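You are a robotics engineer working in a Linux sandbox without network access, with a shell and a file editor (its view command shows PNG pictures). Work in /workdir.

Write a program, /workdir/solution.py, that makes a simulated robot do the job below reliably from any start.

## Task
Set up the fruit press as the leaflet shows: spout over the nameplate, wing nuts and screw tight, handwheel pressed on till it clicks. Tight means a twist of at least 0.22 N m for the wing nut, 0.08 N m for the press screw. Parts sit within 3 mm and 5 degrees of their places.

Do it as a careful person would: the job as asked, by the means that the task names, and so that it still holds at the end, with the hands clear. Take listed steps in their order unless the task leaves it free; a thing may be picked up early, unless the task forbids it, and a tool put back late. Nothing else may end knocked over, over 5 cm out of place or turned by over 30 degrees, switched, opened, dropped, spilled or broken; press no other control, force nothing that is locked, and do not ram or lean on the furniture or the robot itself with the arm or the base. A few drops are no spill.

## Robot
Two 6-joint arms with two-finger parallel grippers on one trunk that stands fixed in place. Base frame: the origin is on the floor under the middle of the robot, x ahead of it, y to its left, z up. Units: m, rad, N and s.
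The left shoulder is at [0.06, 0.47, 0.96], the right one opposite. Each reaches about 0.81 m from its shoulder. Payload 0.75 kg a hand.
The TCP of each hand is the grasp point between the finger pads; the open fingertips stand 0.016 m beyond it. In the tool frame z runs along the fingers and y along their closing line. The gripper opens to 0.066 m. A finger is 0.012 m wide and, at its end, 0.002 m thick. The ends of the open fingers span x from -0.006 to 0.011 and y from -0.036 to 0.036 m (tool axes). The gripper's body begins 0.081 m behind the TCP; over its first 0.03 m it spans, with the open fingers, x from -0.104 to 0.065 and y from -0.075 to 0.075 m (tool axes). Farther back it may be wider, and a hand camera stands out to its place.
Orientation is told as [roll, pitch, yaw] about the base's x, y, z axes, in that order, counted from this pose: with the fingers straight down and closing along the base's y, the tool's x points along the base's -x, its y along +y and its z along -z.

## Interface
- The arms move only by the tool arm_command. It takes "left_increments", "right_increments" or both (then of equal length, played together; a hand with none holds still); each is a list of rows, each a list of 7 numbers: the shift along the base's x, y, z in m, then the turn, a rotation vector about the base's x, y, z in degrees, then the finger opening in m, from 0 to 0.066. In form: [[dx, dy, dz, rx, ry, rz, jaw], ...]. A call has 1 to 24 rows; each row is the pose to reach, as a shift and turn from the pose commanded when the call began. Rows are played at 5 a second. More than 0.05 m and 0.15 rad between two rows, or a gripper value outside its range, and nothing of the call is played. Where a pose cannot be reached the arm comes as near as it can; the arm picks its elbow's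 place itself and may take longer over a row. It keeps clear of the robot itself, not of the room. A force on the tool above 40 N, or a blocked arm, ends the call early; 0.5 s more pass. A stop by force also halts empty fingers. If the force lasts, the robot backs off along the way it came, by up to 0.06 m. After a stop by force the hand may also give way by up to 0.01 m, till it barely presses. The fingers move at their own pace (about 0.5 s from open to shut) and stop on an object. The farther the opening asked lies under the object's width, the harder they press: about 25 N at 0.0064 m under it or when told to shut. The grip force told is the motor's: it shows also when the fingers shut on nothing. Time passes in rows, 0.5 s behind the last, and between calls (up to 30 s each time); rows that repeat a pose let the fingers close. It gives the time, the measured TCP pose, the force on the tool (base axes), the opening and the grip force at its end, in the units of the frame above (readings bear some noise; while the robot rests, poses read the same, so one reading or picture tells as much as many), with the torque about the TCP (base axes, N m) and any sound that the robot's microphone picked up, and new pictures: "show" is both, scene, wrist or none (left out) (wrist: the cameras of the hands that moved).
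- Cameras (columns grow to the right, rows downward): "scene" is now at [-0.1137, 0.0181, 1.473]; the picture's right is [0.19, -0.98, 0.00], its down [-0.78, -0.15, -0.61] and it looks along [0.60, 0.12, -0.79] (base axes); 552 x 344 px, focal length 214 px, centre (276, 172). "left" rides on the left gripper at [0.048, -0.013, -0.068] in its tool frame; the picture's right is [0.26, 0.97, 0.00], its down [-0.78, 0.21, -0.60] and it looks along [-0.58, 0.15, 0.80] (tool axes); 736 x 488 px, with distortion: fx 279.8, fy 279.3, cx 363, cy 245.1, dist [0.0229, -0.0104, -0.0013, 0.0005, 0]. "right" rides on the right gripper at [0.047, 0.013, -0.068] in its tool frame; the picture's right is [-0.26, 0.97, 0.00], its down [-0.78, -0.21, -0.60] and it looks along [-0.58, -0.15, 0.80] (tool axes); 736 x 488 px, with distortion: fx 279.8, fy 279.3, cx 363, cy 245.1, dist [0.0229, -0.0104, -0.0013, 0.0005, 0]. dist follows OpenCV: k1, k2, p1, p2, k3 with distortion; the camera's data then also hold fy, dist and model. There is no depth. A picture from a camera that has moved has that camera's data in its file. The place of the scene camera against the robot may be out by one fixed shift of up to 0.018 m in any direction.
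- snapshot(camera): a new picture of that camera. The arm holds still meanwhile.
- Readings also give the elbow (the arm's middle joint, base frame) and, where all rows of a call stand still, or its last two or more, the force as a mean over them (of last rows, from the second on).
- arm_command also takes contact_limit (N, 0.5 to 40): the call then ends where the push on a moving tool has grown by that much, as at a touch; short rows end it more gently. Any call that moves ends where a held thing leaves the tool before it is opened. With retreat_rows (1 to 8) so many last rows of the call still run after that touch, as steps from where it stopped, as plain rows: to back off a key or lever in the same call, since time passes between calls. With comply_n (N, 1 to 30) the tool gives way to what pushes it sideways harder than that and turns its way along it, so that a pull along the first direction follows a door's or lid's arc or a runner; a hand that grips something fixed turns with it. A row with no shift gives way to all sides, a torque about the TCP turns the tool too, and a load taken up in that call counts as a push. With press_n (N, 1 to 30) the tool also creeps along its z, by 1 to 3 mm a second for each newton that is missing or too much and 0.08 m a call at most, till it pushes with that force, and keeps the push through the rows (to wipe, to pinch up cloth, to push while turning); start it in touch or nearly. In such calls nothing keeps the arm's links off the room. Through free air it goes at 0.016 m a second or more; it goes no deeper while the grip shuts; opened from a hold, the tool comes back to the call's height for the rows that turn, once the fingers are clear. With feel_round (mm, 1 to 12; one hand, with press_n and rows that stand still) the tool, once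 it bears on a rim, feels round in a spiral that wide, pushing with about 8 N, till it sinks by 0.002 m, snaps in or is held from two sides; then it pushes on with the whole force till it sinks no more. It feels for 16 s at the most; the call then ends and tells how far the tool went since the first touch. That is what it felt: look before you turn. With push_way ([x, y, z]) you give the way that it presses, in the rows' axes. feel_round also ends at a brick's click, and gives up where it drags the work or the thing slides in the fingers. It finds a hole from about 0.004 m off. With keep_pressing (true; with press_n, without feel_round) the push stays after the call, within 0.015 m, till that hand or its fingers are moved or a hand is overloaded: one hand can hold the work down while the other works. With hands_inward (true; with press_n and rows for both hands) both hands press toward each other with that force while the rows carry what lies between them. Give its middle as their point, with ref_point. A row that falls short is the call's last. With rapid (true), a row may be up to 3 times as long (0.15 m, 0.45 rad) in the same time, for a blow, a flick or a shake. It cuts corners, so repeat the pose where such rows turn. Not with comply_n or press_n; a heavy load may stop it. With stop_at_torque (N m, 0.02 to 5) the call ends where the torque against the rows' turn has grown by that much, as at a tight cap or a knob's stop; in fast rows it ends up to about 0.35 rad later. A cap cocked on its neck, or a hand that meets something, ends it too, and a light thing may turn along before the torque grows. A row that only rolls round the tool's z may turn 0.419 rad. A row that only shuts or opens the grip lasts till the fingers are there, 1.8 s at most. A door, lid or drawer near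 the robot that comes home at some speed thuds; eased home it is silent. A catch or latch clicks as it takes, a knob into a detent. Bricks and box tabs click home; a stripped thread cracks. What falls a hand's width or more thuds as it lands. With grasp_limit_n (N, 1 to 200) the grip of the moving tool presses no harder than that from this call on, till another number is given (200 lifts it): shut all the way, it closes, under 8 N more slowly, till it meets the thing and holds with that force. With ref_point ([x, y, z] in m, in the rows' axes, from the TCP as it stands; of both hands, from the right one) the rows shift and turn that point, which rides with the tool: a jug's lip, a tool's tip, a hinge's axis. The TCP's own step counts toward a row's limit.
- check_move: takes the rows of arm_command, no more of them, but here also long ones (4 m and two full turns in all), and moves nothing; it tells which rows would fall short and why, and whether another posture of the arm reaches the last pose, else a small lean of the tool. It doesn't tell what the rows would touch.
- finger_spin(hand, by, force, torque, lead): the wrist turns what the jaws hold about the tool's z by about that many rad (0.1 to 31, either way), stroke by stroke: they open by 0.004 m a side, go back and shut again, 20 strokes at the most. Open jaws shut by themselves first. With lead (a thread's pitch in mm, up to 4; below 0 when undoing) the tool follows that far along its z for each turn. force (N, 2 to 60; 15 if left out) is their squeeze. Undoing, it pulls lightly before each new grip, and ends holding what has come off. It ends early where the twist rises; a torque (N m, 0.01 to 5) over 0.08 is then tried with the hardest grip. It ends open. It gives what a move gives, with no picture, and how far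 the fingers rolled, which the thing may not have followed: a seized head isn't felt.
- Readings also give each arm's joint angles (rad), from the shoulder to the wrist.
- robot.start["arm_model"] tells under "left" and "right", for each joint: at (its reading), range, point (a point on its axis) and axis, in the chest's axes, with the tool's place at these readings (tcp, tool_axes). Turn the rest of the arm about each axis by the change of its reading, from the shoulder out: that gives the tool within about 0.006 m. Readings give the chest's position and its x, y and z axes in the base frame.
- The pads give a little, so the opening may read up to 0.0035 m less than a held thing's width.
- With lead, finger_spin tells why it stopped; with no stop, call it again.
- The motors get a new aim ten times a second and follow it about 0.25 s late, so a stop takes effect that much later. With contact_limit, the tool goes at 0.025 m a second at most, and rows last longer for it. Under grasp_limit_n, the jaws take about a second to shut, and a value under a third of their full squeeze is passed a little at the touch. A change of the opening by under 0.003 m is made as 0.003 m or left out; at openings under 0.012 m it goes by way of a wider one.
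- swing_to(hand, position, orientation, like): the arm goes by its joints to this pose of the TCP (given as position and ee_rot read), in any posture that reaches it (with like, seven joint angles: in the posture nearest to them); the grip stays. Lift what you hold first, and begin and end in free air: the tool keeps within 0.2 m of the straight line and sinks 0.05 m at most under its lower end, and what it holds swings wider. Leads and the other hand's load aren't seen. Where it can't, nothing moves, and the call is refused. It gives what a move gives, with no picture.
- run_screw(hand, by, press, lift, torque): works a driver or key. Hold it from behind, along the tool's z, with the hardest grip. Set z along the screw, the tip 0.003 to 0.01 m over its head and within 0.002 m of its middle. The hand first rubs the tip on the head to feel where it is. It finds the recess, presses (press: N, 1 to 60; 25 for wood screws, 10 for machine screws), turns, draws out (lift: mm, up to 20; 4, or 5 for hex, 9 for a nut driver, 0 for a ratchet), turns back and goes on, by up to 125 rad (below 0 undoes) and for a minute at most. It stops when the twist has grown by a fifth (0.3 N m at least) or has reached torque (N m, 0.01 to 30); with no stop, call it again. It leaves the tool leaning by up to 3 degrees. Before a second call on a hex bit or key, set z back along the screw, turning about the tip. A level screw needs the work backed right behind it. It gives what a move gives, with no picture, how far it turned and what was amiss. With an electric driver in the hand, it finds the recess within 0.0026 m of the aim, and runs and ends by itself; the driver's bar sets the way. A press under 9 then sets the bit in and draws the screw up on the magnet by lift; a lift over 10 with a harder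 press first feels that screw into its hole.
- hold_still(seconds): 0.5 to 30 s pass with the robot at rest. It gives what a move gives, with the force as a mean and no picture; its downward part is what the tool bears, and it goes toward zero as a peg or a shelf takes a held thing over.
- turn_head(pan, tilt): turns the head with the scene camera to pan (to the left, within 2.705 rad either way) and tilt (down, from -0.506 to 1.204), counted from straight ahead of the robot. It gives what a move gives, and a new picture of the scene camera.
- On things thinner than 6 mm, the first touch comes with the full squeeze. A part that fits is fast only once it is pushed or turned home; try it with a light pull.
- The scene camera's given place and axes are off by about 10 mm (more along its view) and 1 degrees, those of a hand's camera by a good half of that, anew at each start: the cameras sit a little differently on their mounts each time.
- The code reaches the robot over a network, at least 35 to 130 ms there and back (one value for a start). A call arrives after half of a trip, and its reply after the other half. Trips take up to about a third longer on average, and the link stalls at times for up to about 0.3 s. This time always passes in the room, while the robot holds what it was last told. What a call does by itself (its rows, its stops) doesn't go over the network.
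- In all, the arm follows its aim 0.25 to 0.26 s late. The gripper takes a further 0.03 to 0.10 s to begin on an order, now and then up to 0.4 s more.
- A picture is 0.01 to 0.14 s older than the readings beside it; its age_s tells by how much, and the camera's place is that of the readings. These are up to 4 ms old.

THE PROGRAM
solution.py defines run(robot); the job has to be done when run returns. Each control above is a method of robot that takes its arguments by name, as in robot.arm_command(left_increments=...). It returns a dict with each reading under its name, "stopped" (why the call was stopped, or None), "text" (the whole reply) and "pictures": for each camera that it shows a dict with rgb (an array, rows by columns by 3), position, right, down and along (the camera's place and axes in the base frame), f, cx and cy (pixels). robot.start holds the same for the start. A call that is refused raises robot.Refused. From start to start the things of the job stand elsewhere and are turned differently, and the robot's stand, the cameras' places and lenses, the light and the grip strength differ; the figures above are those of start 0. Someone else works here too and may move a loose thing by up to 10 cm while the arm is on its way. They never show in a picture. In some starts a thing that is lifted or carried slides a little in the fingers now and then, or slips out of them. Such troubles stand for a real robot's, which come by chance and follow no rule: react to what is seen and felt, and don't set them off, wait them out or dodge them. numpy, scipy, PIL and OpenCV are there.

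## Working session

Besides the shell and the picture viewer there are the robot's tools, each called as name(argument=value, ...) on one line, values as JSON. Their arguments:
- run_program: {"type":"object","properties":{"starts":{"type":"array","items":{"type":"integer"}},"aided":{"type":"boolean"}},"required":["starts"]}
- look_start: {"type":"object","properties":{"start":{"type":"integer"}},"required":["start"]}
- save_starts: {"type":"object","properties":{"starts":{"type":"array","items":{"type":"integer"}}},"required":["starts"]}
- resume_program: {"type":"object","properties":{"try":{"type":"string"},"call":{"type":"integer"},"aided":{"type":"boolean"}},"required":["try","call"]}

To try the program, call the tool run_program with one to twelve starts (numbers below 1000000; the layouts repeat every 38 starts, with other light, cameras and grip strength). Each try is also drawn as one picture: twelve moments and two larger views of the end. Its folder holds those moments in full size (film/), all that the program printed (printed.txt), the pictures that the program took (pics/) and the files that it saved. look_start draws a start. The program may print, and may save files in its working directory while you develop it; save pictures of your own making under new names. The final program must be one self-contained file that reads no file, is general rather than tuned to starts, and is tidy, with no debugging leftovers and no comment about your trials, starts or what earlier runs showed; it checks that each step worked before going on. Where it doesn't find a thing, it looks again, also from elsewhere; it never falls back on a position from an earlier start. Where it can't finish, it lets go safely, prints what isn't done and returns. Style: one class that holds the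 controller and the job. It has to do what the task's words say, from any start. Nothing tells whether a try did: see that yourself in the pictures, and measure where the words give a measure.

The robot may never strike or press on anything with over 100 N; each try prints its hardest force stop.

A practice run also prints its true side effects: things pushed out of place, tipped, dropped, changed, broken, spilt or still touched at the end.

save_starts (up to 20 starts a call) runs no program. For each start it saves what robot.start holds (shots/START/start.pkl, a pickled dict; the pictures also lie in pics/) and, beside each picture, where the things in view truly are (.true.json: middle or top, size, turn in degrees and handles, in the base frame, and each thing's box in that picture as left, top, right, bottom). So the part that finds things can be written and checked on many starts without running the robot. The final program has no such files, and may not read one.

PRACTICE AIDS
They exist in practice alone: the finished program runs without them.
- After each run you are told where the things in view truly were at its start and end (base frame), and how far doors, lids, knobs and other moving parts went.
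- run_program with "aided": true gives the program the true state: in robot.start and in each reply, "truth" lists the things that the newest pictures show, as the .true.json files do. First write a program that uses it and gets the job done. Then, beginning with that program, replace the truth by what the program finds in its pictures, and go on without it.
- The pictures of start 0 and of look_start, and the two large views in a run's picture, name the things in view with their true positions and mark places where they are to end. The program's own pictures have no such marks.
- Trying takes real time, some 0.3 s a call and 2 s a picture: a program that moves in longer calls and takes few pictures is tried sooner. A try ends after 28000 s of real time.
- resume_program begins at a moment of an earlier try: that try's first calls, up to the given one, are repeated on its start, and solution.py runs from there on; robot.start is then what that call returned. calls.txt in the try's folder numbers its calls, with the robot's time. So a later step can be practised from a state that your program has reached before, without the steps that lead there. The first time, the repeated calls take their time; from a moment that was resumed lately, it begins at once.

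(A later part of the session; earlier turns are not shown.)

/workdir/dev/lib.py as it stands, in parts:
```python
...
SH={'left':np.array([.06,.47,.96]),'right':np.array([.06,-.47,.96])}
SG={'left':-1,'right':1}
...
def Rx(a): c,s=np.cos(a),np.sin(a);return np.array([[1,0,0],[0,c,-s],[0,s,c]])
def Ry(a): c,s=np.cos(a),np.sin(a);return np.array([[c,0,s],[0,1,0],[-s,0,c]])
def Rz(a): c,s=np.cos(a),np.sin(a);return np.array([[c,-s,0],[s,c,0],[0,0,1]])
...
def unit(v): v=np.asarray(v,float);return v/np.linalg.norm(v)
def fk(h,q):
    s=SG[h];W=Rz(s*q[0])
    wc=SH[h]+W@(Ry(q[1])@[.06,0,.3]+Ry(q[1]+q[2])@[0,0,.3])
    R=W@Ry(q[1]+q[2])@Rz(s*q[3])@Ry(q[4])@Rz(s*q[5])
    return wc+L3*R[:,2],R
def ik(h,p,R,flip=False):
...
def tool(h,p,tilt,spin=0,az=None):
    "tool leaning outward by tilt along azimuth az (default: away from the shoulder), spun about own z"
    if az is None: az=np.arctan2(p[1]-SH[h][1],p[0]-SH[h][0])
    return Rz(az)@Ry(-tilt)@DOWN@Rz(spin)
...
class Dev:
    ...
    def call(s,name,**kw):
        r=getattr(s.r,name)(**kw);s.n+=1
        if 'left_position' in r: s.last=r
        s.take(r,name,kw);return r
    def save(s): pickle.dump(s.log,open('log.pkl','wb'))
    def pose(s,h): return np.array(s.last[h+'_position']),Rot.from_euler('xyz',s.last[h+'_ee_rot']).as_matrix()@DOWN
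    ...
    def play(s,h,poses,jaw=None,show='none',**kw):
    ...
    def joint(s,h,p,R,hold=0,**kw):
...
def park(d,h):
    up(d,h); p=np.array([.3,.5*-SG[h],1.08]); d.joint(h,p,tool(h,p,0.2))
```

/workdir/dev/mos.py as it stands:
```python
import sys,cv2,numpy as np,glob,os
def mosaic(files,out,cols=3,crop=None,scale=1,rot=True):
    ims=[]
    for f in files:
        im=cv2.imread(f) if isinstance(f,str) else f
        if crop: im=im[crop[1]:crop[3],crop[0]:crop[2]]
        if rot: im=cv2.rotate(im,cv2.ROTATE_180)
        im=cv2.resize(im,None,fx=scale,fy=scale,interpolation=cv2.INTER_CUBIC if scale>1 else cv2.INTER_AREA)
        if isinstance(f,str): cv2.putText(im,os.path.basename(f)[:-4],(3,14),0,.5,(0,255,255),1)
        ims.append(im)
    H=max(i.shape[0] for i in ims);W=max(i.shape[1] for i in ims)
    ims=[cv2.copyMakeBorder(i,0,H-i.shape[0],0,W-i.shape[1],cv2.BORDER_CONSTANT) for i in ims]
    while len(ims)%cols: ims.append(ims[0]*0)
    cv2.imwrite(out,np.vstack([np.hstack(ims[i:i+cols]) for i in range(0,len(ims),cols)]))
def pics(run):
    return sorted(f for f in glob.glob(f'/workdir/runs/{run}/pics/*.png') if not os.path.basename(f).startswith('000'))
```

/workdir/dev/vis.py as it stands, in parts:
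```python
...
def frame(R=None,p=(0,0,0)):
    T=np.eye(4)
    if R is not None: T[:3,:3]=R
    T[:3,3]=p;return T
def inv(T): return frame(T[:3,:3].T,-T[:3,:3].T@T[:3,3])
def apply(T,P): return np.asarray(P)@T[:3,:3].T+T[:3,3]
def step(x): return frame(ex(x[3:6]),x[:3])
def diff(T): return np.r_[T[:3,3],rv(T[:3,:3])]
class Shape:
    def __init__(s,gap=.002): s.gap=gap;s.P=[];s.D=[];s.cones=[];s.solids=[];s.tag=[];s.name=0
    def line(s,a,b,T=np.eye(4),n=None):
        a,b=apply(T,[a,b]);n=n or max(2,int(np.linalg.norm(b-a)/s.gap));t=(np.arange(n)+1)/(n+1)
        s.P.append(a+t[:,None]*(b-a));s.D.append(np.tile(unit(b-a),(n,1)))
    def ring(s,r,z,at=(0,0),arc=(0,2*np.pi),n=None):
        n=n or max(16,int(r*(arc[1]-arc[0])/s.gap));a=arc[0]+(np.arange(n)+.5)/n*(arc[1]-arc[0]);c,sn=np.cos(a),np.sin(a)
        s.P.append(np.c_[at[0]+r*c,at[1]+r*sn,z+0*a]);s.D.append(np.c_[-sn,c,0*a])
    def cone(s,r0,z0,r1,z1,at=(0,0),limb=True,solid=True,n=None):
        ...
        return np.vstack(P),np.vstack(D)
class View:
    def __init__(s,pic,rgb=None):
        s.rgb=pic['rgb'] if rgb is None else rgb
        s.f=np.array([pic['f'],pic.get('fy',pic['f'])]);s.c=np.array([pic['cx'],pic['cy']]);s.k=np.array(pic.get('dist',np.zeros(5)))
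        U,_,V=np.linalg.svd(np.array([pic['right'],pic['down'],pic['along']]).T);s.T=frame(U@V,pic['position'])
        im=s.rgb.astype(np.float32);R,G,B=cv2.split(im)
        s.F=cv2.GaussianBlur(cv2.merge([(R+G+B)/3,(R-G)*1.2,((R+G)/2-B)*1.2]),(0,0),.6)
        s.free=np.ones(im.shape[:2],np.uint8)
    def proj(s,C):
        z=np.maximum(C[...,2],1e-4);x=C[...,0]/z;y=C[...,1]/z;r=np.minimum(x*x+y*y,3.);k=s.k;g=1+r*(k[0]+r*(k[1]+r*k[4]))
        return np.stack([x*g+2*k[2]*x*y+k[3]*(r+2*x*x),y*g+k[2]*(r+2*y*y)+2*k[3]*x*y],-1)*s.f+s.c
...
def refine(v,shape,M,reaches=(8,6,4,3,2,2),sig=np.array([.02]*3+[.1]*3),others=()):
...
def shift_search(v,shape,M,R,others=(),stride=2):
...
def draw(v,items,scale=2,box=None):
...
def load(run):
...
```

View /workdir/dev/v.png

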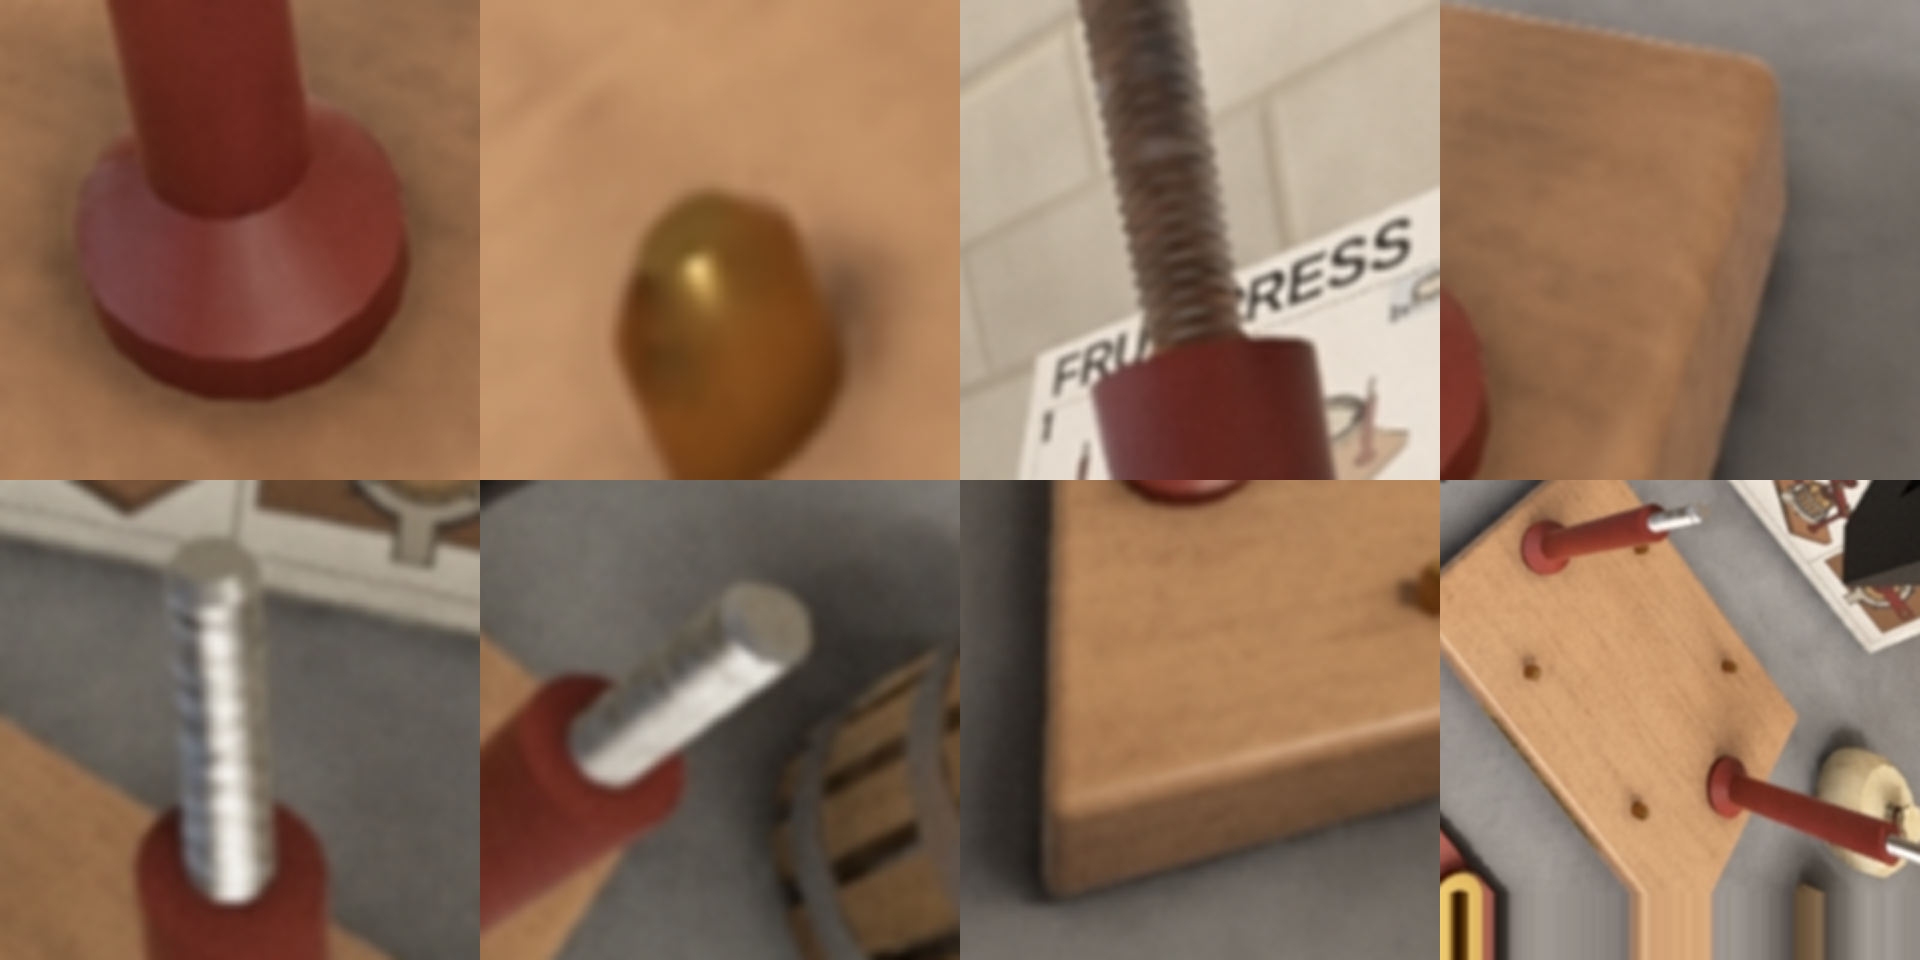

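```bash
cd /workdir; python3 - <<'E'
s=open('dev/vis.py').read()
a=s.index('class Shape');b=s.index('class View')
s=s[:a]+'''from scipy.spatial import ConvexHull
I4=np.eye(4)
def at(x,y,z=0,yaw=0): return frame(Rz(yaw),(x,y,z))
class Shape:
    def __init__(s): s.P=[np.zeros((0,3))];s.D=[np.zeros((0,3))];s.cones=[];s.solids=[]
    def line(s,a,b,n,T=I4):
        a,b=apply(T,[a,b]);t=(np.arange(n)+1)/(n+1)
        s.P.append(a+t[:,None]*(b-a));s.D.append(np.tile(unit(b-a),(n,1)))
    def ring(s,r,z,n,T=I4,arc=(0,2*np.pi)):
        a=arc[0]+(np.arange(n)+.5)/n*(arc[1]-arc[0]);c,sn=np.cos(a),np.sin(a)
        s.P.append(apply(T,np.c_[r*c,r*sn,z+0*a]));s.D.append(np.c_[-sn,c,0*a]@T[:3,:3].T)
    def hull(s,pts,T=I4):
        e=ConvexHull(apply(T,pts)).equations;_,i=np.unique(e.round(5),axis=0,return_index=True);s.solids.append(e[i]*[1,1,1,-1])
    def cone(s,r0,z0,r1,z1,n,T=I4,solid=True):
        if n: s.cones.append((r0,z0,r1,z1,T,n))
        a=np.arange(16)*np.pi/8
        if solid: s.hull(np.vstack([np.c_[r*np.cos(a),r*np.sin(a),z+0*a] for r,z in((r0,z0),(r1,z1))]),T)
    def prism(s,o,z0,z1,top=0,bottom=0,side=0,T=I4):
        s.hull([[*p,z] for p in o for z in(z0,z1)],T)
        for k,(a,b) in enumerate(zip(o,np.roll(o,-1,0))):
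            pick=lambda n:n[k] if np.ndim(n) else n
            s.line([*a,z1],[*b,z1],pick(top),T);s.line([*a,z0],[*b,z0],pick(bottom),T);s.line([*a,z0],[*a,z1],pick(side),T)
    def done(s):
        s.P=np.vstack(s.P);s.D=np.vstack(s.D)
        s.S=np.vstack(s.solids).astype(np.float32);s.first=np.cumsum([0]+[len(x) for x in s.solids[:-1]]);return s
    def hides(s,P,eye,margin=-.0002):
        N=s.S[:,:3];a=P.astype(np.float32)@N.T-s.S[:,3]-np.float32(margin);b=(eye-P).astype(np.float32)@N.T
        t=-a/np.where(np.abs(b)<1e-9,1e-9,b)
        lo=np.maximum.reduceat(np.where(b<0,t,0),s.first,1);hi=np.minimum.reduceat(np.where(b>=0,t,1),s.first,1)
        return (np.maximum(lo,0)<np.minimum(hi,1)).any(1)
    def contour(s,eye):
        P,D=[s.P],[s.D]
        for r0,z0,r1,z1,T,n in s.cones:
            e=(eye-T[:3,3])@T[:3,:3];k=(r1-r0)/(z1-z0);c=(r0+k*(e[2]-z0))/max(np.hypot(e[0],e[1]),1e-9)
            for sg in(1,-1):
                a=np.arctan2(e[1],e[0])+sg*np.arccos(np.clip(c,-1,1));u=np.array([np.cos(a),np.sin(a)])
                A,B=apply(T,[[*(r0*u),z0],[*(r1*u),z1]]);t=(np.arange(n)+1)/(n+1)
                P.append(A+t[:,None]*(B-A)+(0 if abs(c)<1 else np.nan));D.append(np.tile(unit(B-A),(n,1)))
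        return np.vstack(P),np.vstack(D)
'''+s[b:]
s+='''
def bundle(make,d,free,views,Ms,rounds=(6,4,3,3,2,2),sig=np.array([.02]*3+[.1]*3),ds=.004):
    d=dict(d);Ms=list(Ms)
    for L in rounds:
        sh=make(d);alt=[make({**d,k:d[k]+2e-5}) for k in free];A=np.eye(len(free))/ds**2;b=np.zeros(len(free));Q=[];back=[]
        for j,v in enumerate(views):
            Ms[j],q,info=refine(v,sh,Ms[j],(L,L),sig);M=Ms[j];Q.append(q)
            if info is None: continue
            i,tg,n,w,r,H=info;eye=inv(M)[:3,3];P=np.nan_to_num(sh.contour(eye)[0][i]);u=v.proj(apply(M,P));r=((tg-u)*n).sum(1)
            J=np.stack([((v.proj(apply(M@step(e*1e-5),P))-u)*n).sum(1)/1e-5 for e in np.eye(6)],1)
            K=np.stack([((v.proj(apply(M,np.nan_to_num(a.contour(eye)[0][i])))-u)*n).sum(1)/2e-5 for a in alt],1);K[np.abs(K)>1e5]=0
            Hi=np.linalg.inv((J.T*w)@J+np.diag(1/sig**2));C=(K.T*w)@J
            A+=(K.T*w)@K-C@Hi@C.T;b+=(K.T*w)@r-C@Hi@((J.T*w)@r);back.append((j,Hi,C,(J.T*w)@r))
        x=np.linalg.solve(A,b)
        for j,Hi,C,g in back: Ms[j]=Ms[j]@step(Hi@(g-C.T@x))
        for k,dx in zip(free,x): d[k]+=dx
    print('q',np.round(Q,2).mean().round(3),' '.join(f'{k}={d[k]*1e3:.2f}±{e*1e3*.4:.2f}' for k,e in zip(free,np.sqrt(np.diag(np.linalg.inv(A))))))
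    return d,Ms,Q
def darkmask(v):
    dark=(cv2.GaussianBlur(v.rgb.max(2),(0,0),1.5)<62).astype(np.uint8);v.free=1-cv2.dilate(cv2.morphologyEx(dark,cv2.MORPH_OPEN,np.ones((9,9))),np.ones((7,7)))
'''
open('dev/vis.py','w').write(s)
E
cat > dev/shapes0.py <<'E'
from vis import *
BASE=dict(a=.13,b=.08,t=.024,rr=.004,px=.1,pr=.009,ph=.152,sr=.004,sh=.186,fr=.016,f1=.004,f2=.011,kx=.053,ky=.053,kr=.004,kh=.005,kt=.011,kr2=.002)
def base(d):
    s=Shape();a,b,t,r=d['a'],d['b'],d['t'],d['rr']
    pts=[[i*(a-r+r*np.cos(u)),j*(b-r+r*np.cos(u)),z] for i in(-1,1) for j in(-1,1) for u in(0,np.pi/4,np.pi/2) for z in(t-r+r*np.sin(u),r-r*np.sin(u))]
    s.hull(pts)
    for k in(-1,1):
        for z in(r,t-r):
            s.cone(r,-a+r,r,a-r,40 if z>r else 20,frame(Ry(np.pi/2),(0,k*(b-r),z)),False);s.cone(r,-b+r,r,b-r,26 if z>r else 13,frame(Rx(np.pi/2),(k*(a-r),0,z)),False)
        T=at(k*d['px'],0);s.cone(d['pr'],t+d['f2'],d['pr'],d['ph'],30,T);s.ring(d['pr'],d['ph'],20,T)
        s.cone(d['sr'],d['ph'],d['sr'],d['sh'],12,T);s.ring(d['sr'],d['sh'],12,T);s.ring(d['sr'],d['ph'],10,T)
        s.cone(d['fr'],t,d['fr'],t+d['f1'],0,T);s.cone(d['fr'],t+d['f1'],d['pr'],t+d['f2'],3,T);s.ring(d['fr'],t+d['f1'],24,T);s.ring(d['fr'],t,24,T)
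        for j in(-1,1):
            T=at(k*d['kx'],j*d['ky'],t);s.cone(d['kr'],0,d['kr'],d['kh'],2,T);s.ring(d['kr'],0,10,T);s.cone(d['kr'],d['kh'],d['kr2'],d['kt'],2,T)
    return s.done()
E
cat > dev/t2.py <<'E'
import sys;sys.path.insert(0,'/workdir/dev')
from shapes0 import *;from mos import *
V,L=load('007_start18');V=[v for v in V if v.cam!='scene' and 0<v.n<=50]
for v in V: darkmask(v)
Ms=[M@at(0,0,-.006) for M in pickle.load(open('/workdir/dev/t1.pkl','rb'))]
d,Ms,Q=bundle(base,BASE,[k for k in BASE if k not in('a','sh')],V,Ms,(8,8,6,6,4,3))
d,Ms,Q=bundle(base,d,[k for k in BASE if k not in('a',)],V,Ms,(3,2,2,2))
pickle.dump((d,Ms),open('/workdir/dev/t2.pkl','wb'));sh=base(d)
mosaic([draw(v,[(sh,M)],2,(900,680)) for v,M in zip(V,Ms)][::11],'/workdir/dev/v.png',2)
E
time python3 dev/t2.py
```

```text
q 0.859 b=79.51±0.01 t=31.28±0.06 rr=4.35±0.05 px=100.26±0.02 pr=8.64±0.01 ph=151.17±0.04 sr=3.84±0.01 fr=17.32±0.01 f1=0.37±0.05 f2=19.50±0.24 kx=53.26±0.02 ky=53.22±0.02 kr=3.86±0.01 kh=6.20±0.18 kt=11.55±1.19 kr2=1.39±0.53
q 0.871 b=79.58±0.02 t=29.22±0.14 rr=3.80±0.06 px=100.35±0.02 pr=8.63±0.01 ph=149.08±0.13 sr=3.92±0.01 sh=183.57±0.13 fr=17.23±0.01 f1=0.22±0.06 f2=22.83±0.26 kx=53.29±0.02 ky=53.24±0.02 kr=3.81±0.01 kh=6.87±0.19 kt=13.11±1.39 kr2=0.37±0.74
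real	0m20.862s
user	0m37.544s
sys	0m0.310s
```

View /workdir/dev/v.png

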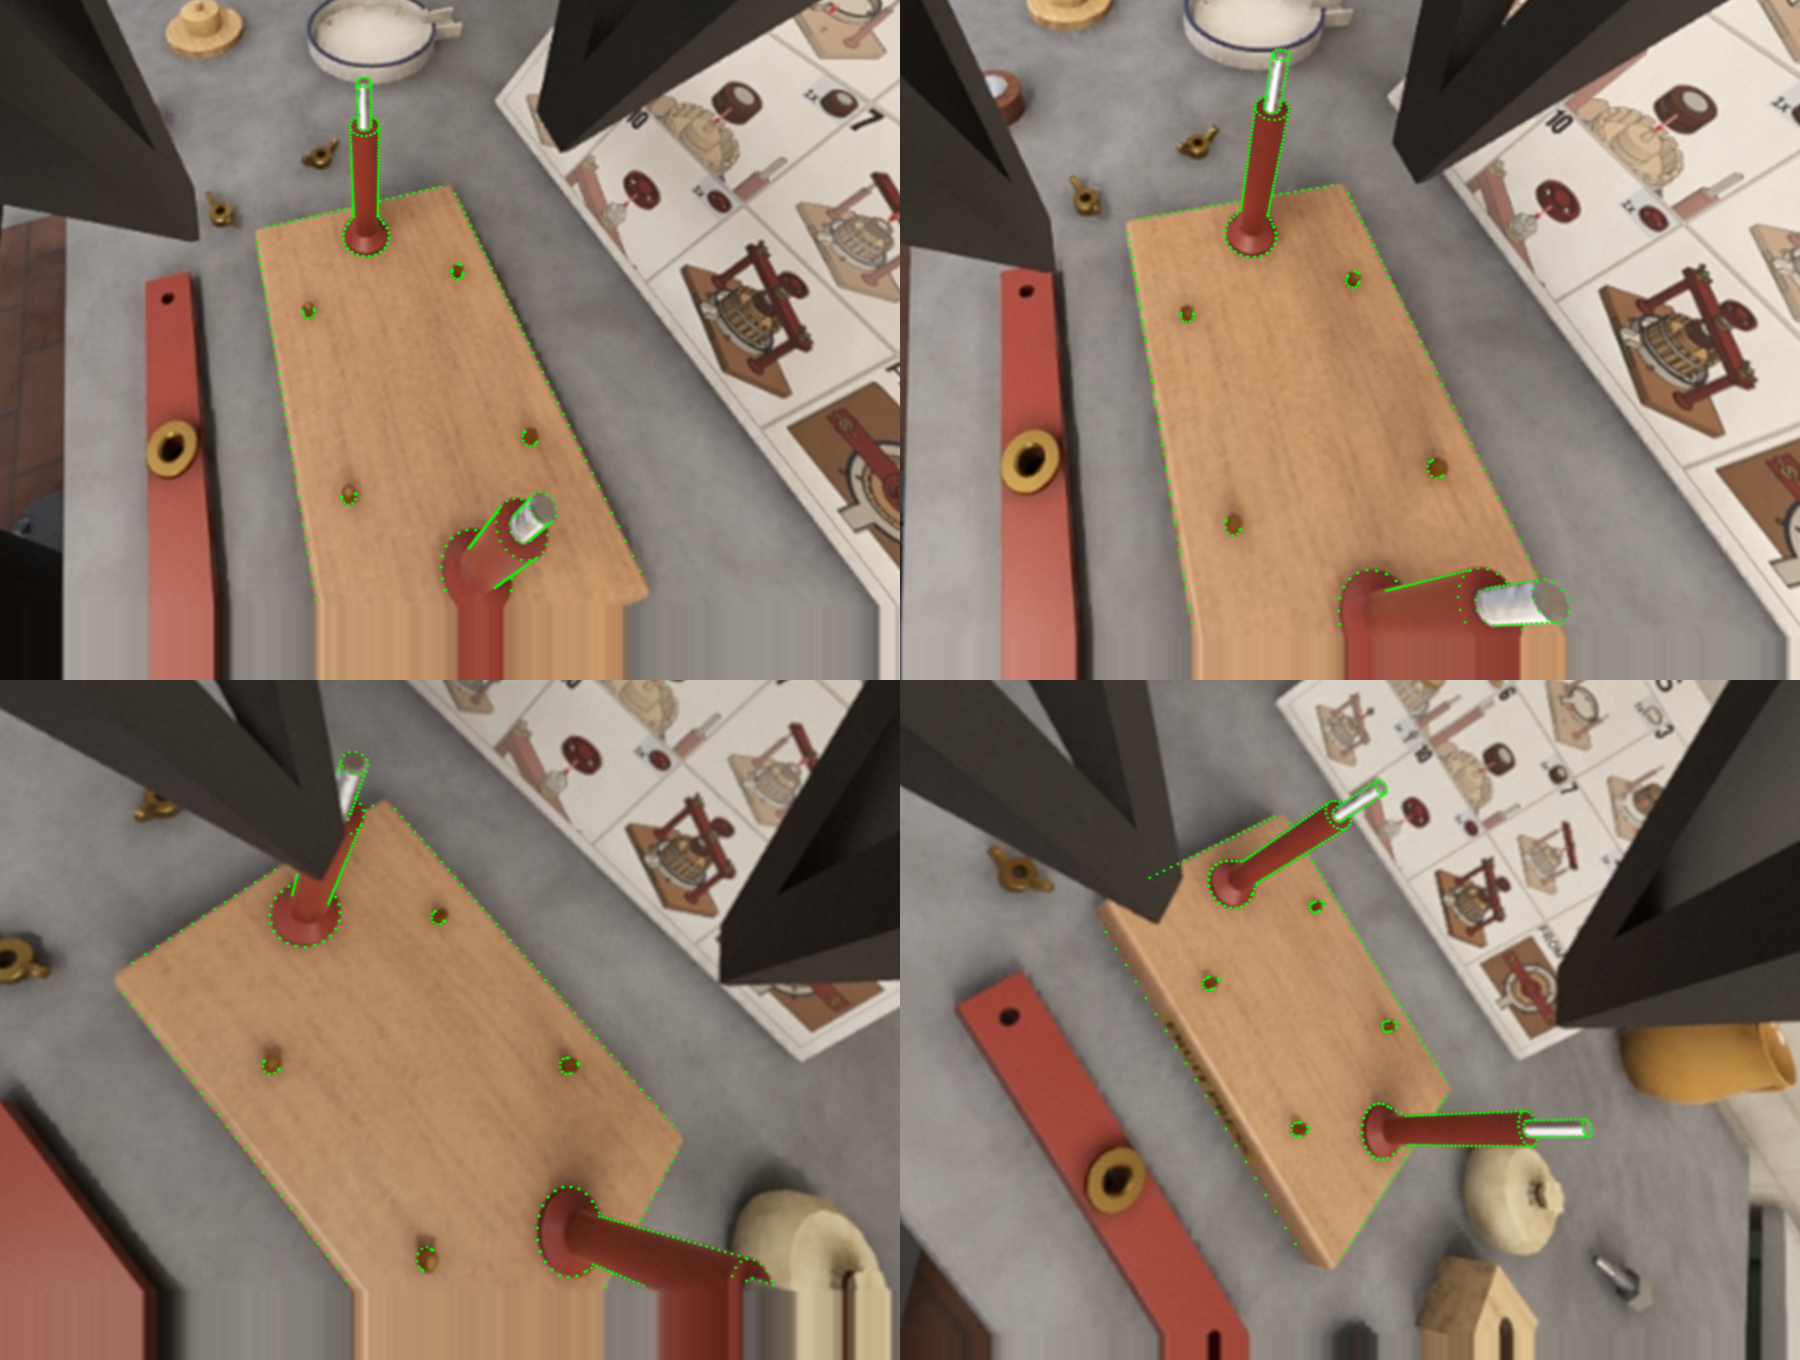

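```bash
cd /workdir; python3 - <<'E'
import sys,pickle,shutil;sys.path.insert(0,'/workdir/dev')
from mos import *
L=pickle.load(open('runs/006_start8/log.pkl','rb'));P=pics('006_start8');k=0
for n,name,kw,r,ps,cmd in L:
    for c in ps:
        src=f'runs/006_start8/pics/000_{c}.png' if n==0 else P[k];k+=n>0
        shutil.copy(src,f'runs/006_start8/im{n:03d}_{c}.png')
E
cat > dev/t2.py <<'E'
import sys;sys.path.insert(0,'/workdir/dev')
from shapes0 import *;from mos import *
V,L=load('007_start18');V2=[v for v in V if v.cam!='scene' and v.n in(54,55)];V=[v for v in V if v.cam!='scene' and 0<v.n<=50]
d,Ms=pickle.load(open('/workdir/dev/t2.pkl','rb'))
W,L=load('006_start8');W=[v for v in W if v.n>=55]
for v in V+V2+W: darkmask(v)
d=dict(BASE);d.update(t=.026,ph=.1515,f1=.004,f2=.010,fr=.017,pr=.00865,kx=.0531,ky=.0531,kr=.0038,kh=.006,kt=.012);sh=base(d)
Ms=[M@at(0,0,-.0024) for M in Ms[:44]]
for vs,B in((V2,at(.426,-.032,.74,np.radians(-95))),(W,at(.461,-.066,.74,np.radians(73)))):
  for v in vs:
    best=None
    for a in(-.08,-.04,0,.04,.08):
      for dz in(0,.008):
        M0=inv(v.T)@v.tool@frame(Rz(a),(0,0,-dz))@inv(v.tool)@B
        M,s=shift_search(v,sh,M0,30);M,q,info=refine(v,sh,M,(12,8,6,4,3,2,2))
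        if best is None or q>best[1]: best=(M,q)
    print(v.n,best[1]);Ms.append(best[0])
V=V+V2+W
d,Ms,Q=bundle(base,d,[k for k in BASE if k not in('px','sh','f2','kt','kr2','kh','f1')],V,Ms,(4,3,3,2))
d,Ms,Q=bundle(base,d,[k for k in BASE if k not in('px','f2','kt','kr2','kh')],V,Ms,(2,2))
pickle.dump((d,Ms),open('/workdir/dev/t2b.pkl','wb'));sh=base(d)
mosaic([draw(v,[(sh,M)],2,(900,680)) for v,M in zip(V,Ms)][-7:][::2],'/workdir/dev/v.png',2)
E
time python3 dev/t2.py
```

```text
54 0.7052745223045349
55 0.7726420760154724
55 0.7902750372886658
56 0.7434377670288086
57 0.9552702307701111
58 0.811890721321106
61 0.8072654008865356
q 0.819 a=129.81±0.02 b=79.54±0.02 t=28.86±0.06 rr=3.95±0.05 pr=8.60±0.01 ph=151.60±0.05 sr=3.88±0.01 fr=16.93±0.01 kx=53.16±0.02 ky=53.10±0.02 kr=3.76±0.01
q 0.824 a=129.73±0.02 b=79.47±0.02 t=28.19±0.12 rr=3.60±0.06 pr=8.59±0.01 ph=150.34±0.13 sr=3.88±0.01 sh=184.76±0.13 fr=16.87±0.01 f1=4.44±0.05 kx=53.15±0.02 ky=53.08±0.02 kr=3.74±0.01
real	0m17.071s
user	0m30.509s
sys	0m0.471s
```

View /workdir/dev/v.png

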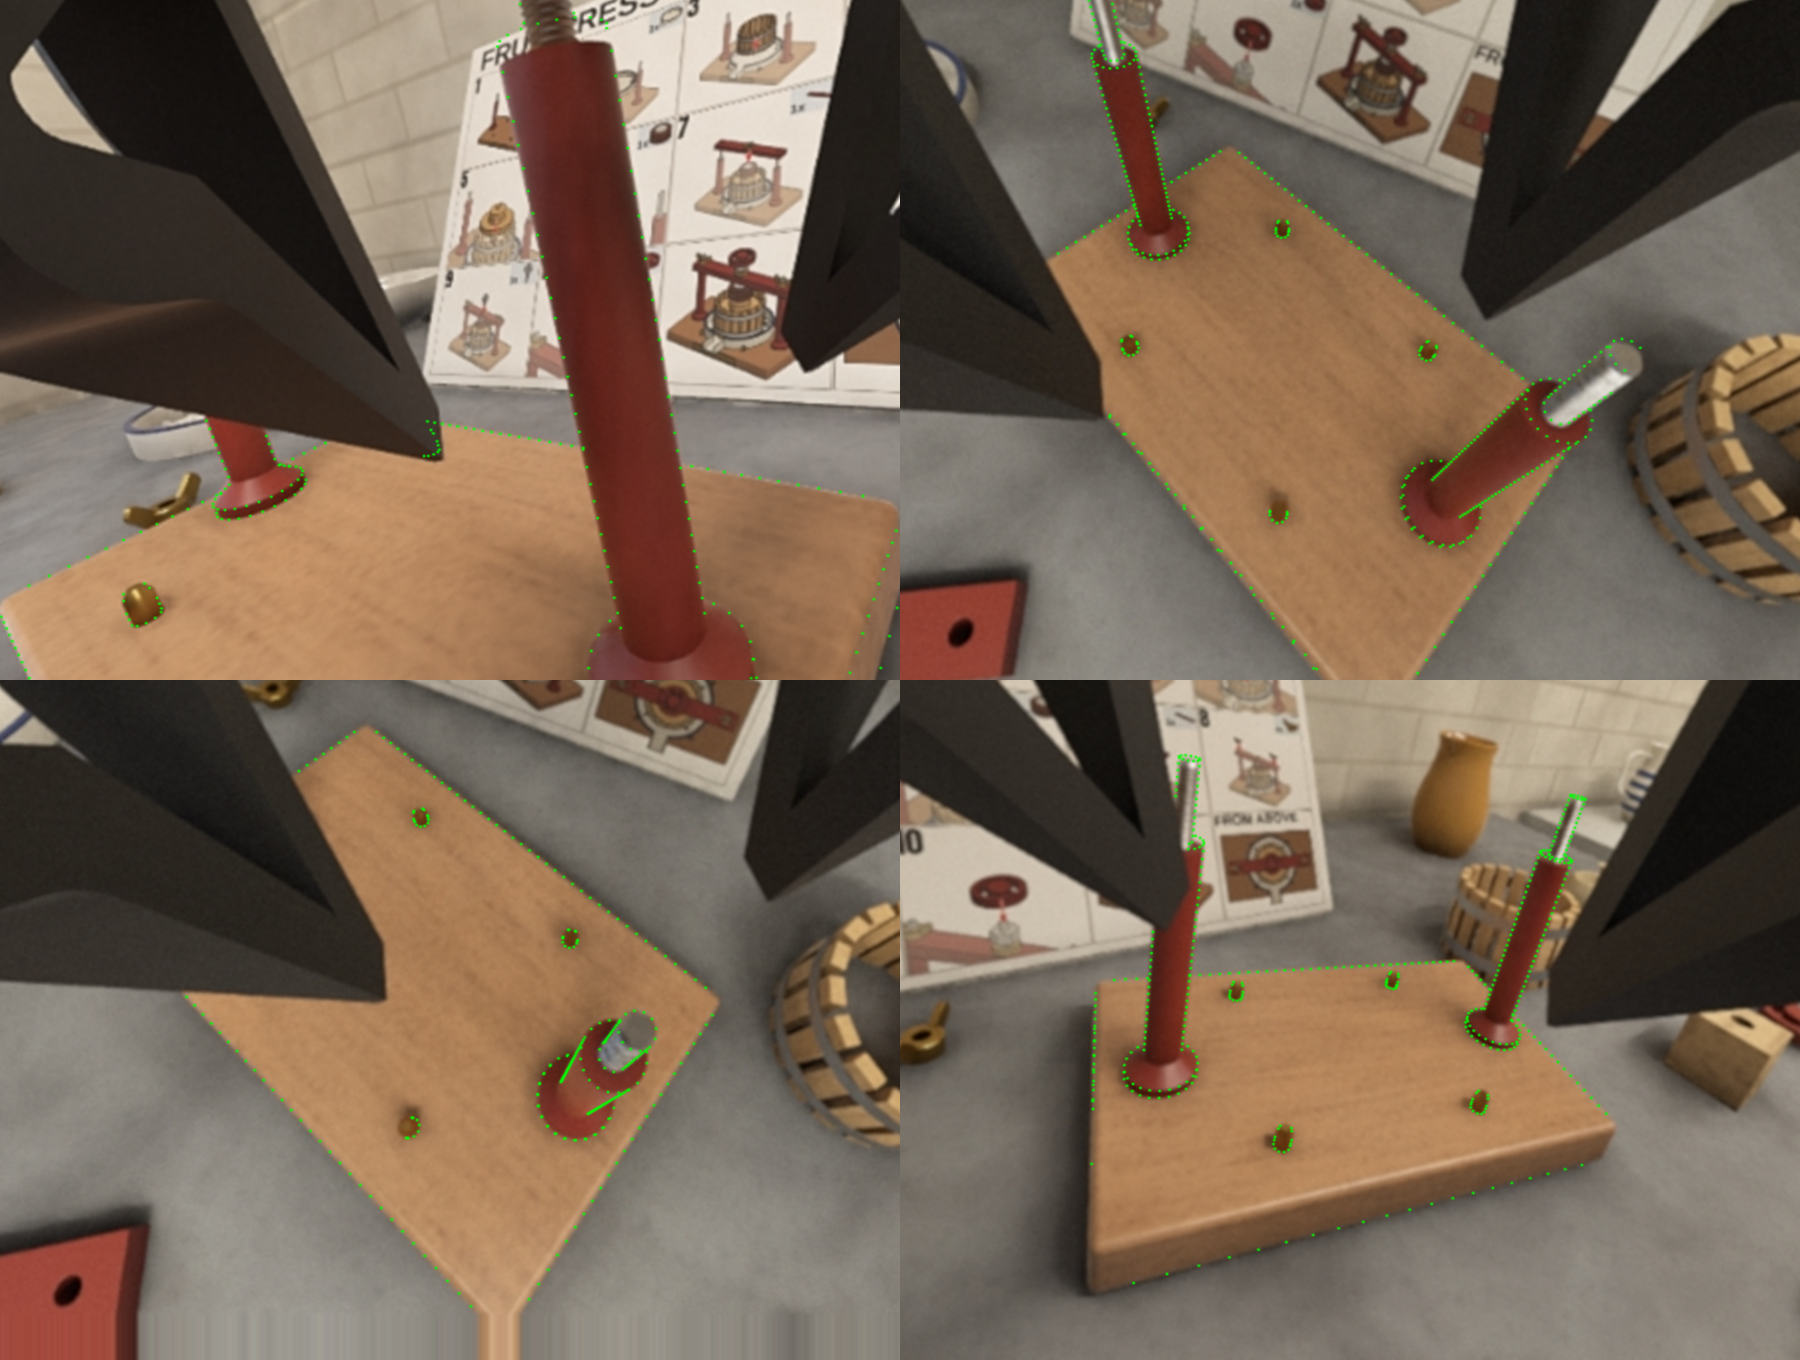

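```bash
cd /workdir; cat > dev/t3.py <<'E'
import sys;sys.path.insert(0,'/workdir/dev')
from shapes0 import *
from scipy.optimize import least_squares
V,L=load('007_start18');V=[v for v in V if v.cam!='scene' and 0<v.n<=50]
d,Ms=pickle.load(open('/workdir/dev/t2b.pkl','rb'));Ms=[M@at(0,0,-.00124) for M in Ms[:44]]
def chain(h,q):
    s=SG[h];W=Rz(s*q[0]);e=SH[h]+W@Ry(q[1])@[.06,0,.3];F=W@Ry(q[1]+q[2]);wc=e+F@[0,0,.3];F2=F@Rz(s*q[3]);R=F2@Ry(q[4])@Rz(s*q[5])
    ax=np.array([[0,0,s],W[:,1],W[:,1],s*F[:,2],F2[:,1],s*R[:,2]]);pt=np.array([SH[h],SH[h],e,wc,wc,wc]);return ax,pt,R
def grav(h,q):
    ax,pt,R=chain(h,q);e,wc=pt[2],pt[3]
    ms=[(1,.8,.3*pt[0]+.7*e),(2,.32,.65*e+.35*wc),(3,.41,.2*e+.8*wc),(4,.12,wc+.04*R[:,2]),(5,.55,wc+.11*R[:,2]-.015*R[:,0])]
    return np.array([sum(ax[j]@np.cross(c-pt[j],[0,0,-9.81*m]) for k,m,c in ms if k>=j) for j in range(6)])
if __name__=='__main__':
  for h in('right','left'):
    vs=[(v,M) for v,M in zip(V,Ms) if v.cam==h];C0=inv(vs[0][0].tool)@vs[0][0].T
    prev={};Q=[six(x[3][h+'_joint angles']) for x in L]
    def res(x,mode):
        B=at(.426+x[0],-.032+x[1],.74,np.radians(-95)+x[2]);out=[]
        for v,M in vs:
            q=ik(h,v.tool[:3,3],v.tool[:3,:3]);g=grav(h,q);dr=np.sign(Q[v.n]-Q[v.n-1])
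            qt=q+x[9:15]+('g' in mode)*x[15:21]*g+('b' in mode)*x[21:27]*dr+('s' in mode)*x[27:33]*np.tanh(g/.03)+('k' in mode)*x[33:39]*q
            p,R=fk(h,qt);Tt=B@inv(M)@inv(C0@step(x[3:9]));e=diff(inv(frame(R,p))@Tt);out.append(np.r_[e[:3]/.0005,e[3:]/.002])
        return np.r_[np.ravel(out),x[:2]/.0004,x[2]/.005,x[3:6]/.005,x[6:9]/.01,x[9:15]/.03,x[15:21]/.03,x[21:]/.02]
    for mode in('','g','gb','gs','gbs','gbk'):
        r=least_squares(res,np.zeros(39),args=(mode,));x=r.x;e=r.fun[:6*len(vs)].reshape(-1,6)
        print(h,mode,'rms mm',(e[:,:3].std(0)*.5).round(2),'deg',np.degrees(e[:,3:].std(0)*.002).round(2))
        print('   B',(x[:2]*1e3).round(1),np.degrees(x[2]).round(2),'mount',(x[3:6]*1e3).round(1),np.degrees(x[6:9]).round(2),'off',np.degrees(x[9:15]).round(2))
        print('   ',*[f'{m} {np.degrees(x[15+6*i:21+6*i]).round(2)}' for i,m in enumerate('gbsk') if m in mode])
    print('cmd-read joint err (deg), dir');
    for v,M in vs[:10]: print(np.degrees(v.q-ik(h,*v.cmd[h])).round(2),np.sign(Q[v.n]-Q[v.n-1]),grav(h,v.q).round(2))
E
time python3 dev/t3.py
```

```text
Traceback (most recent call last):
  File "/workdir/dev/t3.py", line 16, in <module>
    prev={};Q=[six(x[3][h+'_joint angles']) for x in L]
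                   ~~~~^^^^^^^^^^^^^^^^^^^
KeyError: 'right_joint angles'

real	0m1.278s
user	0m1.077s
sys	0m0.325s
```

```bash
cd /workdir; sed -i "s/for x in L\]/for x in L[:52]]/" dev/t3.py; time python3 dev/t3.py; python3 -c "
import pickle;L=pickle.load(open('/workdir/runs/007_start18/log.pkl','rb'));print(L[-1][3].keys(), L[-1][3]['text'][:300]);print(L[-2][3].keys())"
```

```text
right  rms mm [0.91 0.62 0.5 ] deg [0.13 0.18 0.09]
   B [-0.2 -0.4] 0.25 mount [ 4.5 -3.5 -6.6] [-0.34  0.24  0.26] off [ 0.06  0.1   0.09 -0.43  0.22  1.05]
   
right g rms mm [0.91 0.63 0.49] deg [0.13 0.18 0.09]
   B [-0.2 -0.3] 0.25 mount [ 4.5 -3.5 -6.6] [-0.34  0.24  0.26] off [ 0.06  0.18  0.41 -0.43  0.17  1.06]
    g [-0.   -0.01 -0.11 -0.09  0.31 -0.15]
right gb rms mm [0.91 0.62 0.5 ] deg [0.13 0.18 0.09]
   B [-0.2 -0.3] 0.25 mount [ 4.4 -3.6 -6.5] [-0.33  0.24  0.26] off [ 0.06  0.14  0.3  -0.43  0.19  1.07]
    g [ 0.   -0.   -0.08 -0.1   0.29 -0.1 ] b [ 0.01  0.    0.    0.   -0.02 -0.  ]
right gs rms mm [0.92 0.63 0.49] deg [0.13 0.18 0.09]
   B [-0.2 -0.3] 0.25 mount [ 4.5 -3.5 -6.6] [-0.34  0.23  0.26] off [ 0.06  0.12  0.31 -0.43  0.44  1.06]
    g [-0.   -0.01 -0.12 -0.05  0.36  0.03] s [ 0.    0.05  0.14 -0.01 -0.28 -0.01]
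right gbs rms mm [0.91 0.62 0.5 ] deg [0.13 0.17 0.09]
   B [-0.2 -0.3] 0.25 mount [ 4.4 -3.6 -6.5] [-0.33  0.23  0.26] off [ 0.06  0.1   0.23 -0.43  0.34  1.07]
    g [-0.   -0.   -0.08 -0.02  0.32  0.04] b [ 0.01  0.    0.    0.   -0.02  0.  ] s [ 0.    0.04  0.1  -0.01 -0.16 -0.01]
right gbk rms mm [0.89 0.6  0.47] deg [0.13 0.18 0.09]
   B [-0.2 -0.3] 0.22 mount [ 4.5 -3.3 -7.1] [-0.31  0.23  0.26] off [ 0.21  0.96 -0.34 -0.44  0.42  1.1 ]
    g [ 0.   -0.17  0.21 -0.31 -0.15  0.15] b [ 0.01 -0.    0.    0.   -0.02  0.01] k [-0.16  0.64 -0.2  -0.13 -0.2  -0.01]
cmd-read joint err (deg), dir
[-0.42  0.92 -1.27  1.17  1.65 -0.33] [ 1.  1. -1.  1.  1. -1.] [ 0.    6.86  3.33 -0.09  0.14 -0.  ]
[ 0.03 -0.33  0.04 -0.32 -0.05 -0.15] [ 1.  1.  1. -1. -1.  1.] [0.   7.04 3.35 0.1  0.13 0.01]
[ 0.31  1.56 -1.24 -0.65  1.84  0.44] [ 1. -1.  1. -1. -1.  1.] [0.   5.36 3.39 0.23 0.19 0.04]
[-0.29  1.49 -1.52  0.58  1.65 -0.45] [-1. -1.  1.  1.  1. -1.] [ 0.    4.44  3.42 -0.2   0.23 -0.01]
[-0.38 -0.36  0.84  1.25 -0.28 -0.72] [ 1.  1. -1. -1.  1.  1.] [ 0.    7.12  3.49  0.06  0.22 -0.01]
[-0.17  2.67 -2.55 -0.03  2.89  0.34] [-1. -1.  1.  1. -1. -1.] [ 0.    6.35  3.35 -0.21  0.09 -0.02]
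[-0.56  0.08 -0.03  1.22  0.46 -0.8 ] [ 1.  1. -1. -1.  1.  1.] [ 0.    6.84  3.36 -0.01  0.11  0.  ]
[-0.54  1.53 -1.33  1.51  1.52 -1.38] [-1. -1.  1. -1. -1. -1.] [ 0.    5.03  3.46 -0.04  0.24 -0.01]
[-0.31  0.63 -0.35  0.62  0.52 -0.8 ] [-1. -1.  1.  1. -1.  1.] [ 0.    4.11  3.57 -0.01  0.39  0.03]
[-0.27 -0.44  0.88  0.14 -0.43 -0.46] [ 1.  1. -1. -1.  1.  1.] [0.   5.24 3.51 0.07 0.25 0.02]
left  rms mm [0.51 0.66 0.69] deg [0.13 0.11 0.1 ]
   B [ 1.5 -1.9] -0.39 mount [ 4.8  3.9 -0.5] [-0.15  0.16 -0.29] off [ 0.82  0.3  -0.29 -0.8  -1.44  2.49]
   
left g rms mm [0.56 0.61 0.54] deg [0.14 0.12 0.09]
   B [ 1.1 -1.4] -0.37 mount [4.8 3.6 0.1] [-0.17  0.14 -0.31] off [ 0.84 -0.19  0.2  -0.83 -1.46  2.52]
    g [-0.    0.05 -0.09  0.48  0.29  0.47]
left gb rms mm [0.55 0.55 0.55] deg [0.14 0.13 0.09]
   B [ 1.  -1.3] -0.38 mount [4.8 3.6 0.2] [-0.17  0.13 -0.32] off [ 0.85 -0.31  0.37 -0.85 -1.53  2.53]
    g [-0.    0.06 -0.12  0.6   0.54  1.08] b [ 0.   -0.05 -0.06  0.   -0.   -0.05]
left gs rms mm [0.56 0.61 0.55] deg [0.14 0.12 0.09]
   B [ 1.1 -1.4] -0.37 mount [4.8 3.6 0.1] [-0.17  0.14 -0.31] off [ 0.84 -0.13  0.15 -0.83 -1.01  2.52]
    g [ 0.    0.05 -0.1   0.43  0.29  0.54] s [-0.   -0.06  0.07  0.01 -0.45 -0.  ]
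left gbs rms mm [0.55 0.56 0.56] deg [0.14 0.13 0.09]
   B [ 1.  -1.3] -0.38 mount [4.8 3.6 0.2] [-0.17  0.13 -0.32] off [ 0.85 -0.22  0.28 -0.85 -1.06  2.53]
    g [ 0.    0.06 -0.13  0.53  0.55  0.35] b [ 0.   -0.05 -0.06  0.   -0.   -0.05] s [-0.   -0.1   0.12  0.01 -0.48  0.05]
left gbk rms mm [0.52 0.53 0.56] deg [0.13 0.13 0.1 ]
   B [ 0.8 -1. ] -0.39 mount [4.8 3.2 0.5] [-0.11  0.15 -0.3 ] off [ 0.65 -1.19  1.39 -0.83 -0.88  2.5 ]
    g [-0.    0.22 -0.23 -0.41  0.05  1.4 ] b [ 0.   -0.02 -0.    0.01  0.03 -0.05] k [ 0.19 -1.05 -0.35 -0.52 -0.47  0.02]
cmd-read joint err (deg), dir
[ 0.11 -0.73  1.62 -0.43 -0.47  0.02] [ 1.  1. -1.  1. -1.  1.] [ 0.    7.32  3.51 -0.03  0.24  0.03]
[ 0.01  0.74 -0.03  0.13 -0.11  0.09] [-1. -1.  1.  1. -1. -1.] [ 0.    5.12  3.51 -0.13  0.32  0.04]
[-0.75 -0.11 -0.56  1.98  0.8  -1.52] [ 1.  1. -1. -1.  1. -1.] [ 0.    5.2   3.58  0.12  0.3  -0.02]
[ 0.42  0.79 -0.73 -1.24  0.79  0.64] [-1. -1.  1.  1. -1.  1.] [0.   4.35 3.63 0.06 0.38 0.05]
[-0.58  0.03 -0.23  1.07  0.46  0.04] [ 1.  1. -1. -1.  1. -1.] [0.   7.23 3.28 0.02 0.11 0.  ]
[ 0.21  0.33 -0.42  0.04  0.01 -0.04] [-1.  1. -1.  1.  1.  1.] [0.   8.08 3.21 0.02 0.17 0.01]
[ 0.16  1.42 -0.07 -0.46 -0.09 -0.06] [ 1. -1.  1. -1. -1.  1.] [0.   7.48 3.41 0.14 0.18 0.02]
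[ 0.29  0.92 -0.16 -0.51  0.59  0.22] [ 1. -1.  1. -1. -1.  1.] [0.   5.6  3.42 0.37 0.13 0.03]
[ 0.06 -0.59  1.26 -0.16 -0.6   0.23] [-1.  1. -1.  1. -1. -1.] [0.   6.62 3.57 0.05 0.32 0.03]
[-0.81  1.19 -1.72  2.76  1.7  -2.82] [ 1. -1.  1. -1. -1. -1.] [ 0.    4.72  3.5   0.16  0.26 -0.04]
dict_keys(['stopped', 'text', 'taken', 'truth']) taken
dict_keys(['stopped', 'text', 'clock', 'left_position', 'left_ee_rot', 'left_force', 'left_ft_torque', 'left_gripper_width', 'left_grasp_force', 'left_joint angles', 'left_elbow', 'right_position', 'right_ee_rot', 'right_force', 'right_ft_torque', 'right_gripper_width', 'right_grasp_force', 'right_joint angles', 'right_elbow', "right joints allow a turn about the tool's z of", 'chest position', 'chest axes', 'head pan, tilt', 'truth'])
real	0m33.072s
user	0m32.453s
sys	0m0.303s
```

```bash
cd /workdir; cat > solution.py <<'E'
import sys; sys.path.insert(0,'/workdir/dev')
from lib import *
def run(robot):
    t0=time.time()
    d=Dev(robot); T=dict(d.truth); rng=np.random.default_rng(1)
    park(d,'right'); park(d,'left')
    h='right';p=np.array([.5,-.25,.97]);d.joint(h,p,tool(h,p,0.05));rec=[]
    def note(tag): rec.append((tag,d.last['clock'],ik(h,*d.cmd[h]),ik(h,*d.pose(h)),d.q(h),d.cmd[h][0],d.pose(h)[0],d.last[h+'_force'],d.last[h+'_ft_torque']))
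    note('big')
    for i in range(4): d.line(h,*d.cmd[h]);note('big')
    q0=ik(h,*d.cmd[h])
    for j in range(6):
        for a in [.3,.6,.9,1.2,1.5,1.2,.9,.6,.3,0,-.3,-.6,-.9,-1.2,-1.5,-1.2,-.9,-.6,-.3,0]:
            q=q0.copy();q[j]+=np.radians(a);d.play(h,[fk(h,q)]);note(j)
    pickle.dump(rec,open('rec.pkl','wb'))
    # the hands seen by each other
    p=np.array([.35,-.12,1.0])
    for tilt,spin in((0,0),(0,1.57),(0,-1.57),(0,2.9)):
        d.joint('right',p,tool('right',p,tilt,spin,az=np.pi/2-.3),hold=2)
        if spin==0:
            pl=np.array([.35,.15,1.0]);d.joint('left',pl,tool('left',pl,1.15,0,az=-np.pi/2),hold=3)
        d.call('snapshot',camera='left')
    park(d,'left');park(d,'right')
    for h in SH:
        p=np.array([.35,-.62*SG[h],1.05]);d.joint(h,p,tool(h,p,.5,0))
        for jaw in(.066,.05,.035,.02,.008,0): d.line(h,p,jaw=jaw,hold=3,show='wrist')
        d.line(h,p,jaw=.066,hold=2);park(d,h)
    d.save();print('time',time.time()-t0)
    c=np.array(T['press base']['centre']);a=np.radians(T['press base']['yaw']);e=np.array([np.cos(a),np.sin(a),0])
    h='right';p=c+e*.1;p[2]=.81
    R=tool(h,p,.8)
    d.joint(h,p-R[:,2]*.12+[0,0,.1],R);d.line(h,p-R[:,2]*.06);d.line(h,p,hold=2);d.line(h,p,jaw=0,hold=3)
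    print(d.last['right_gripper_width'],d.last['right_force'])
    for k in range(4):
        p=p+[-.025,-.02,0];d.line(h,p,step=.008,hold=2);print(p,d.last['right_position'],d.last['right_force'])
    d.line(h,p,jaw=.066,hold=3);d.line(h,p-R[:,2]*.1)
    park(d,h);d.call('snapshot',camera='scene')
    d.save();print('time',time.time()-t0)
E
```

```text
(no output)
```

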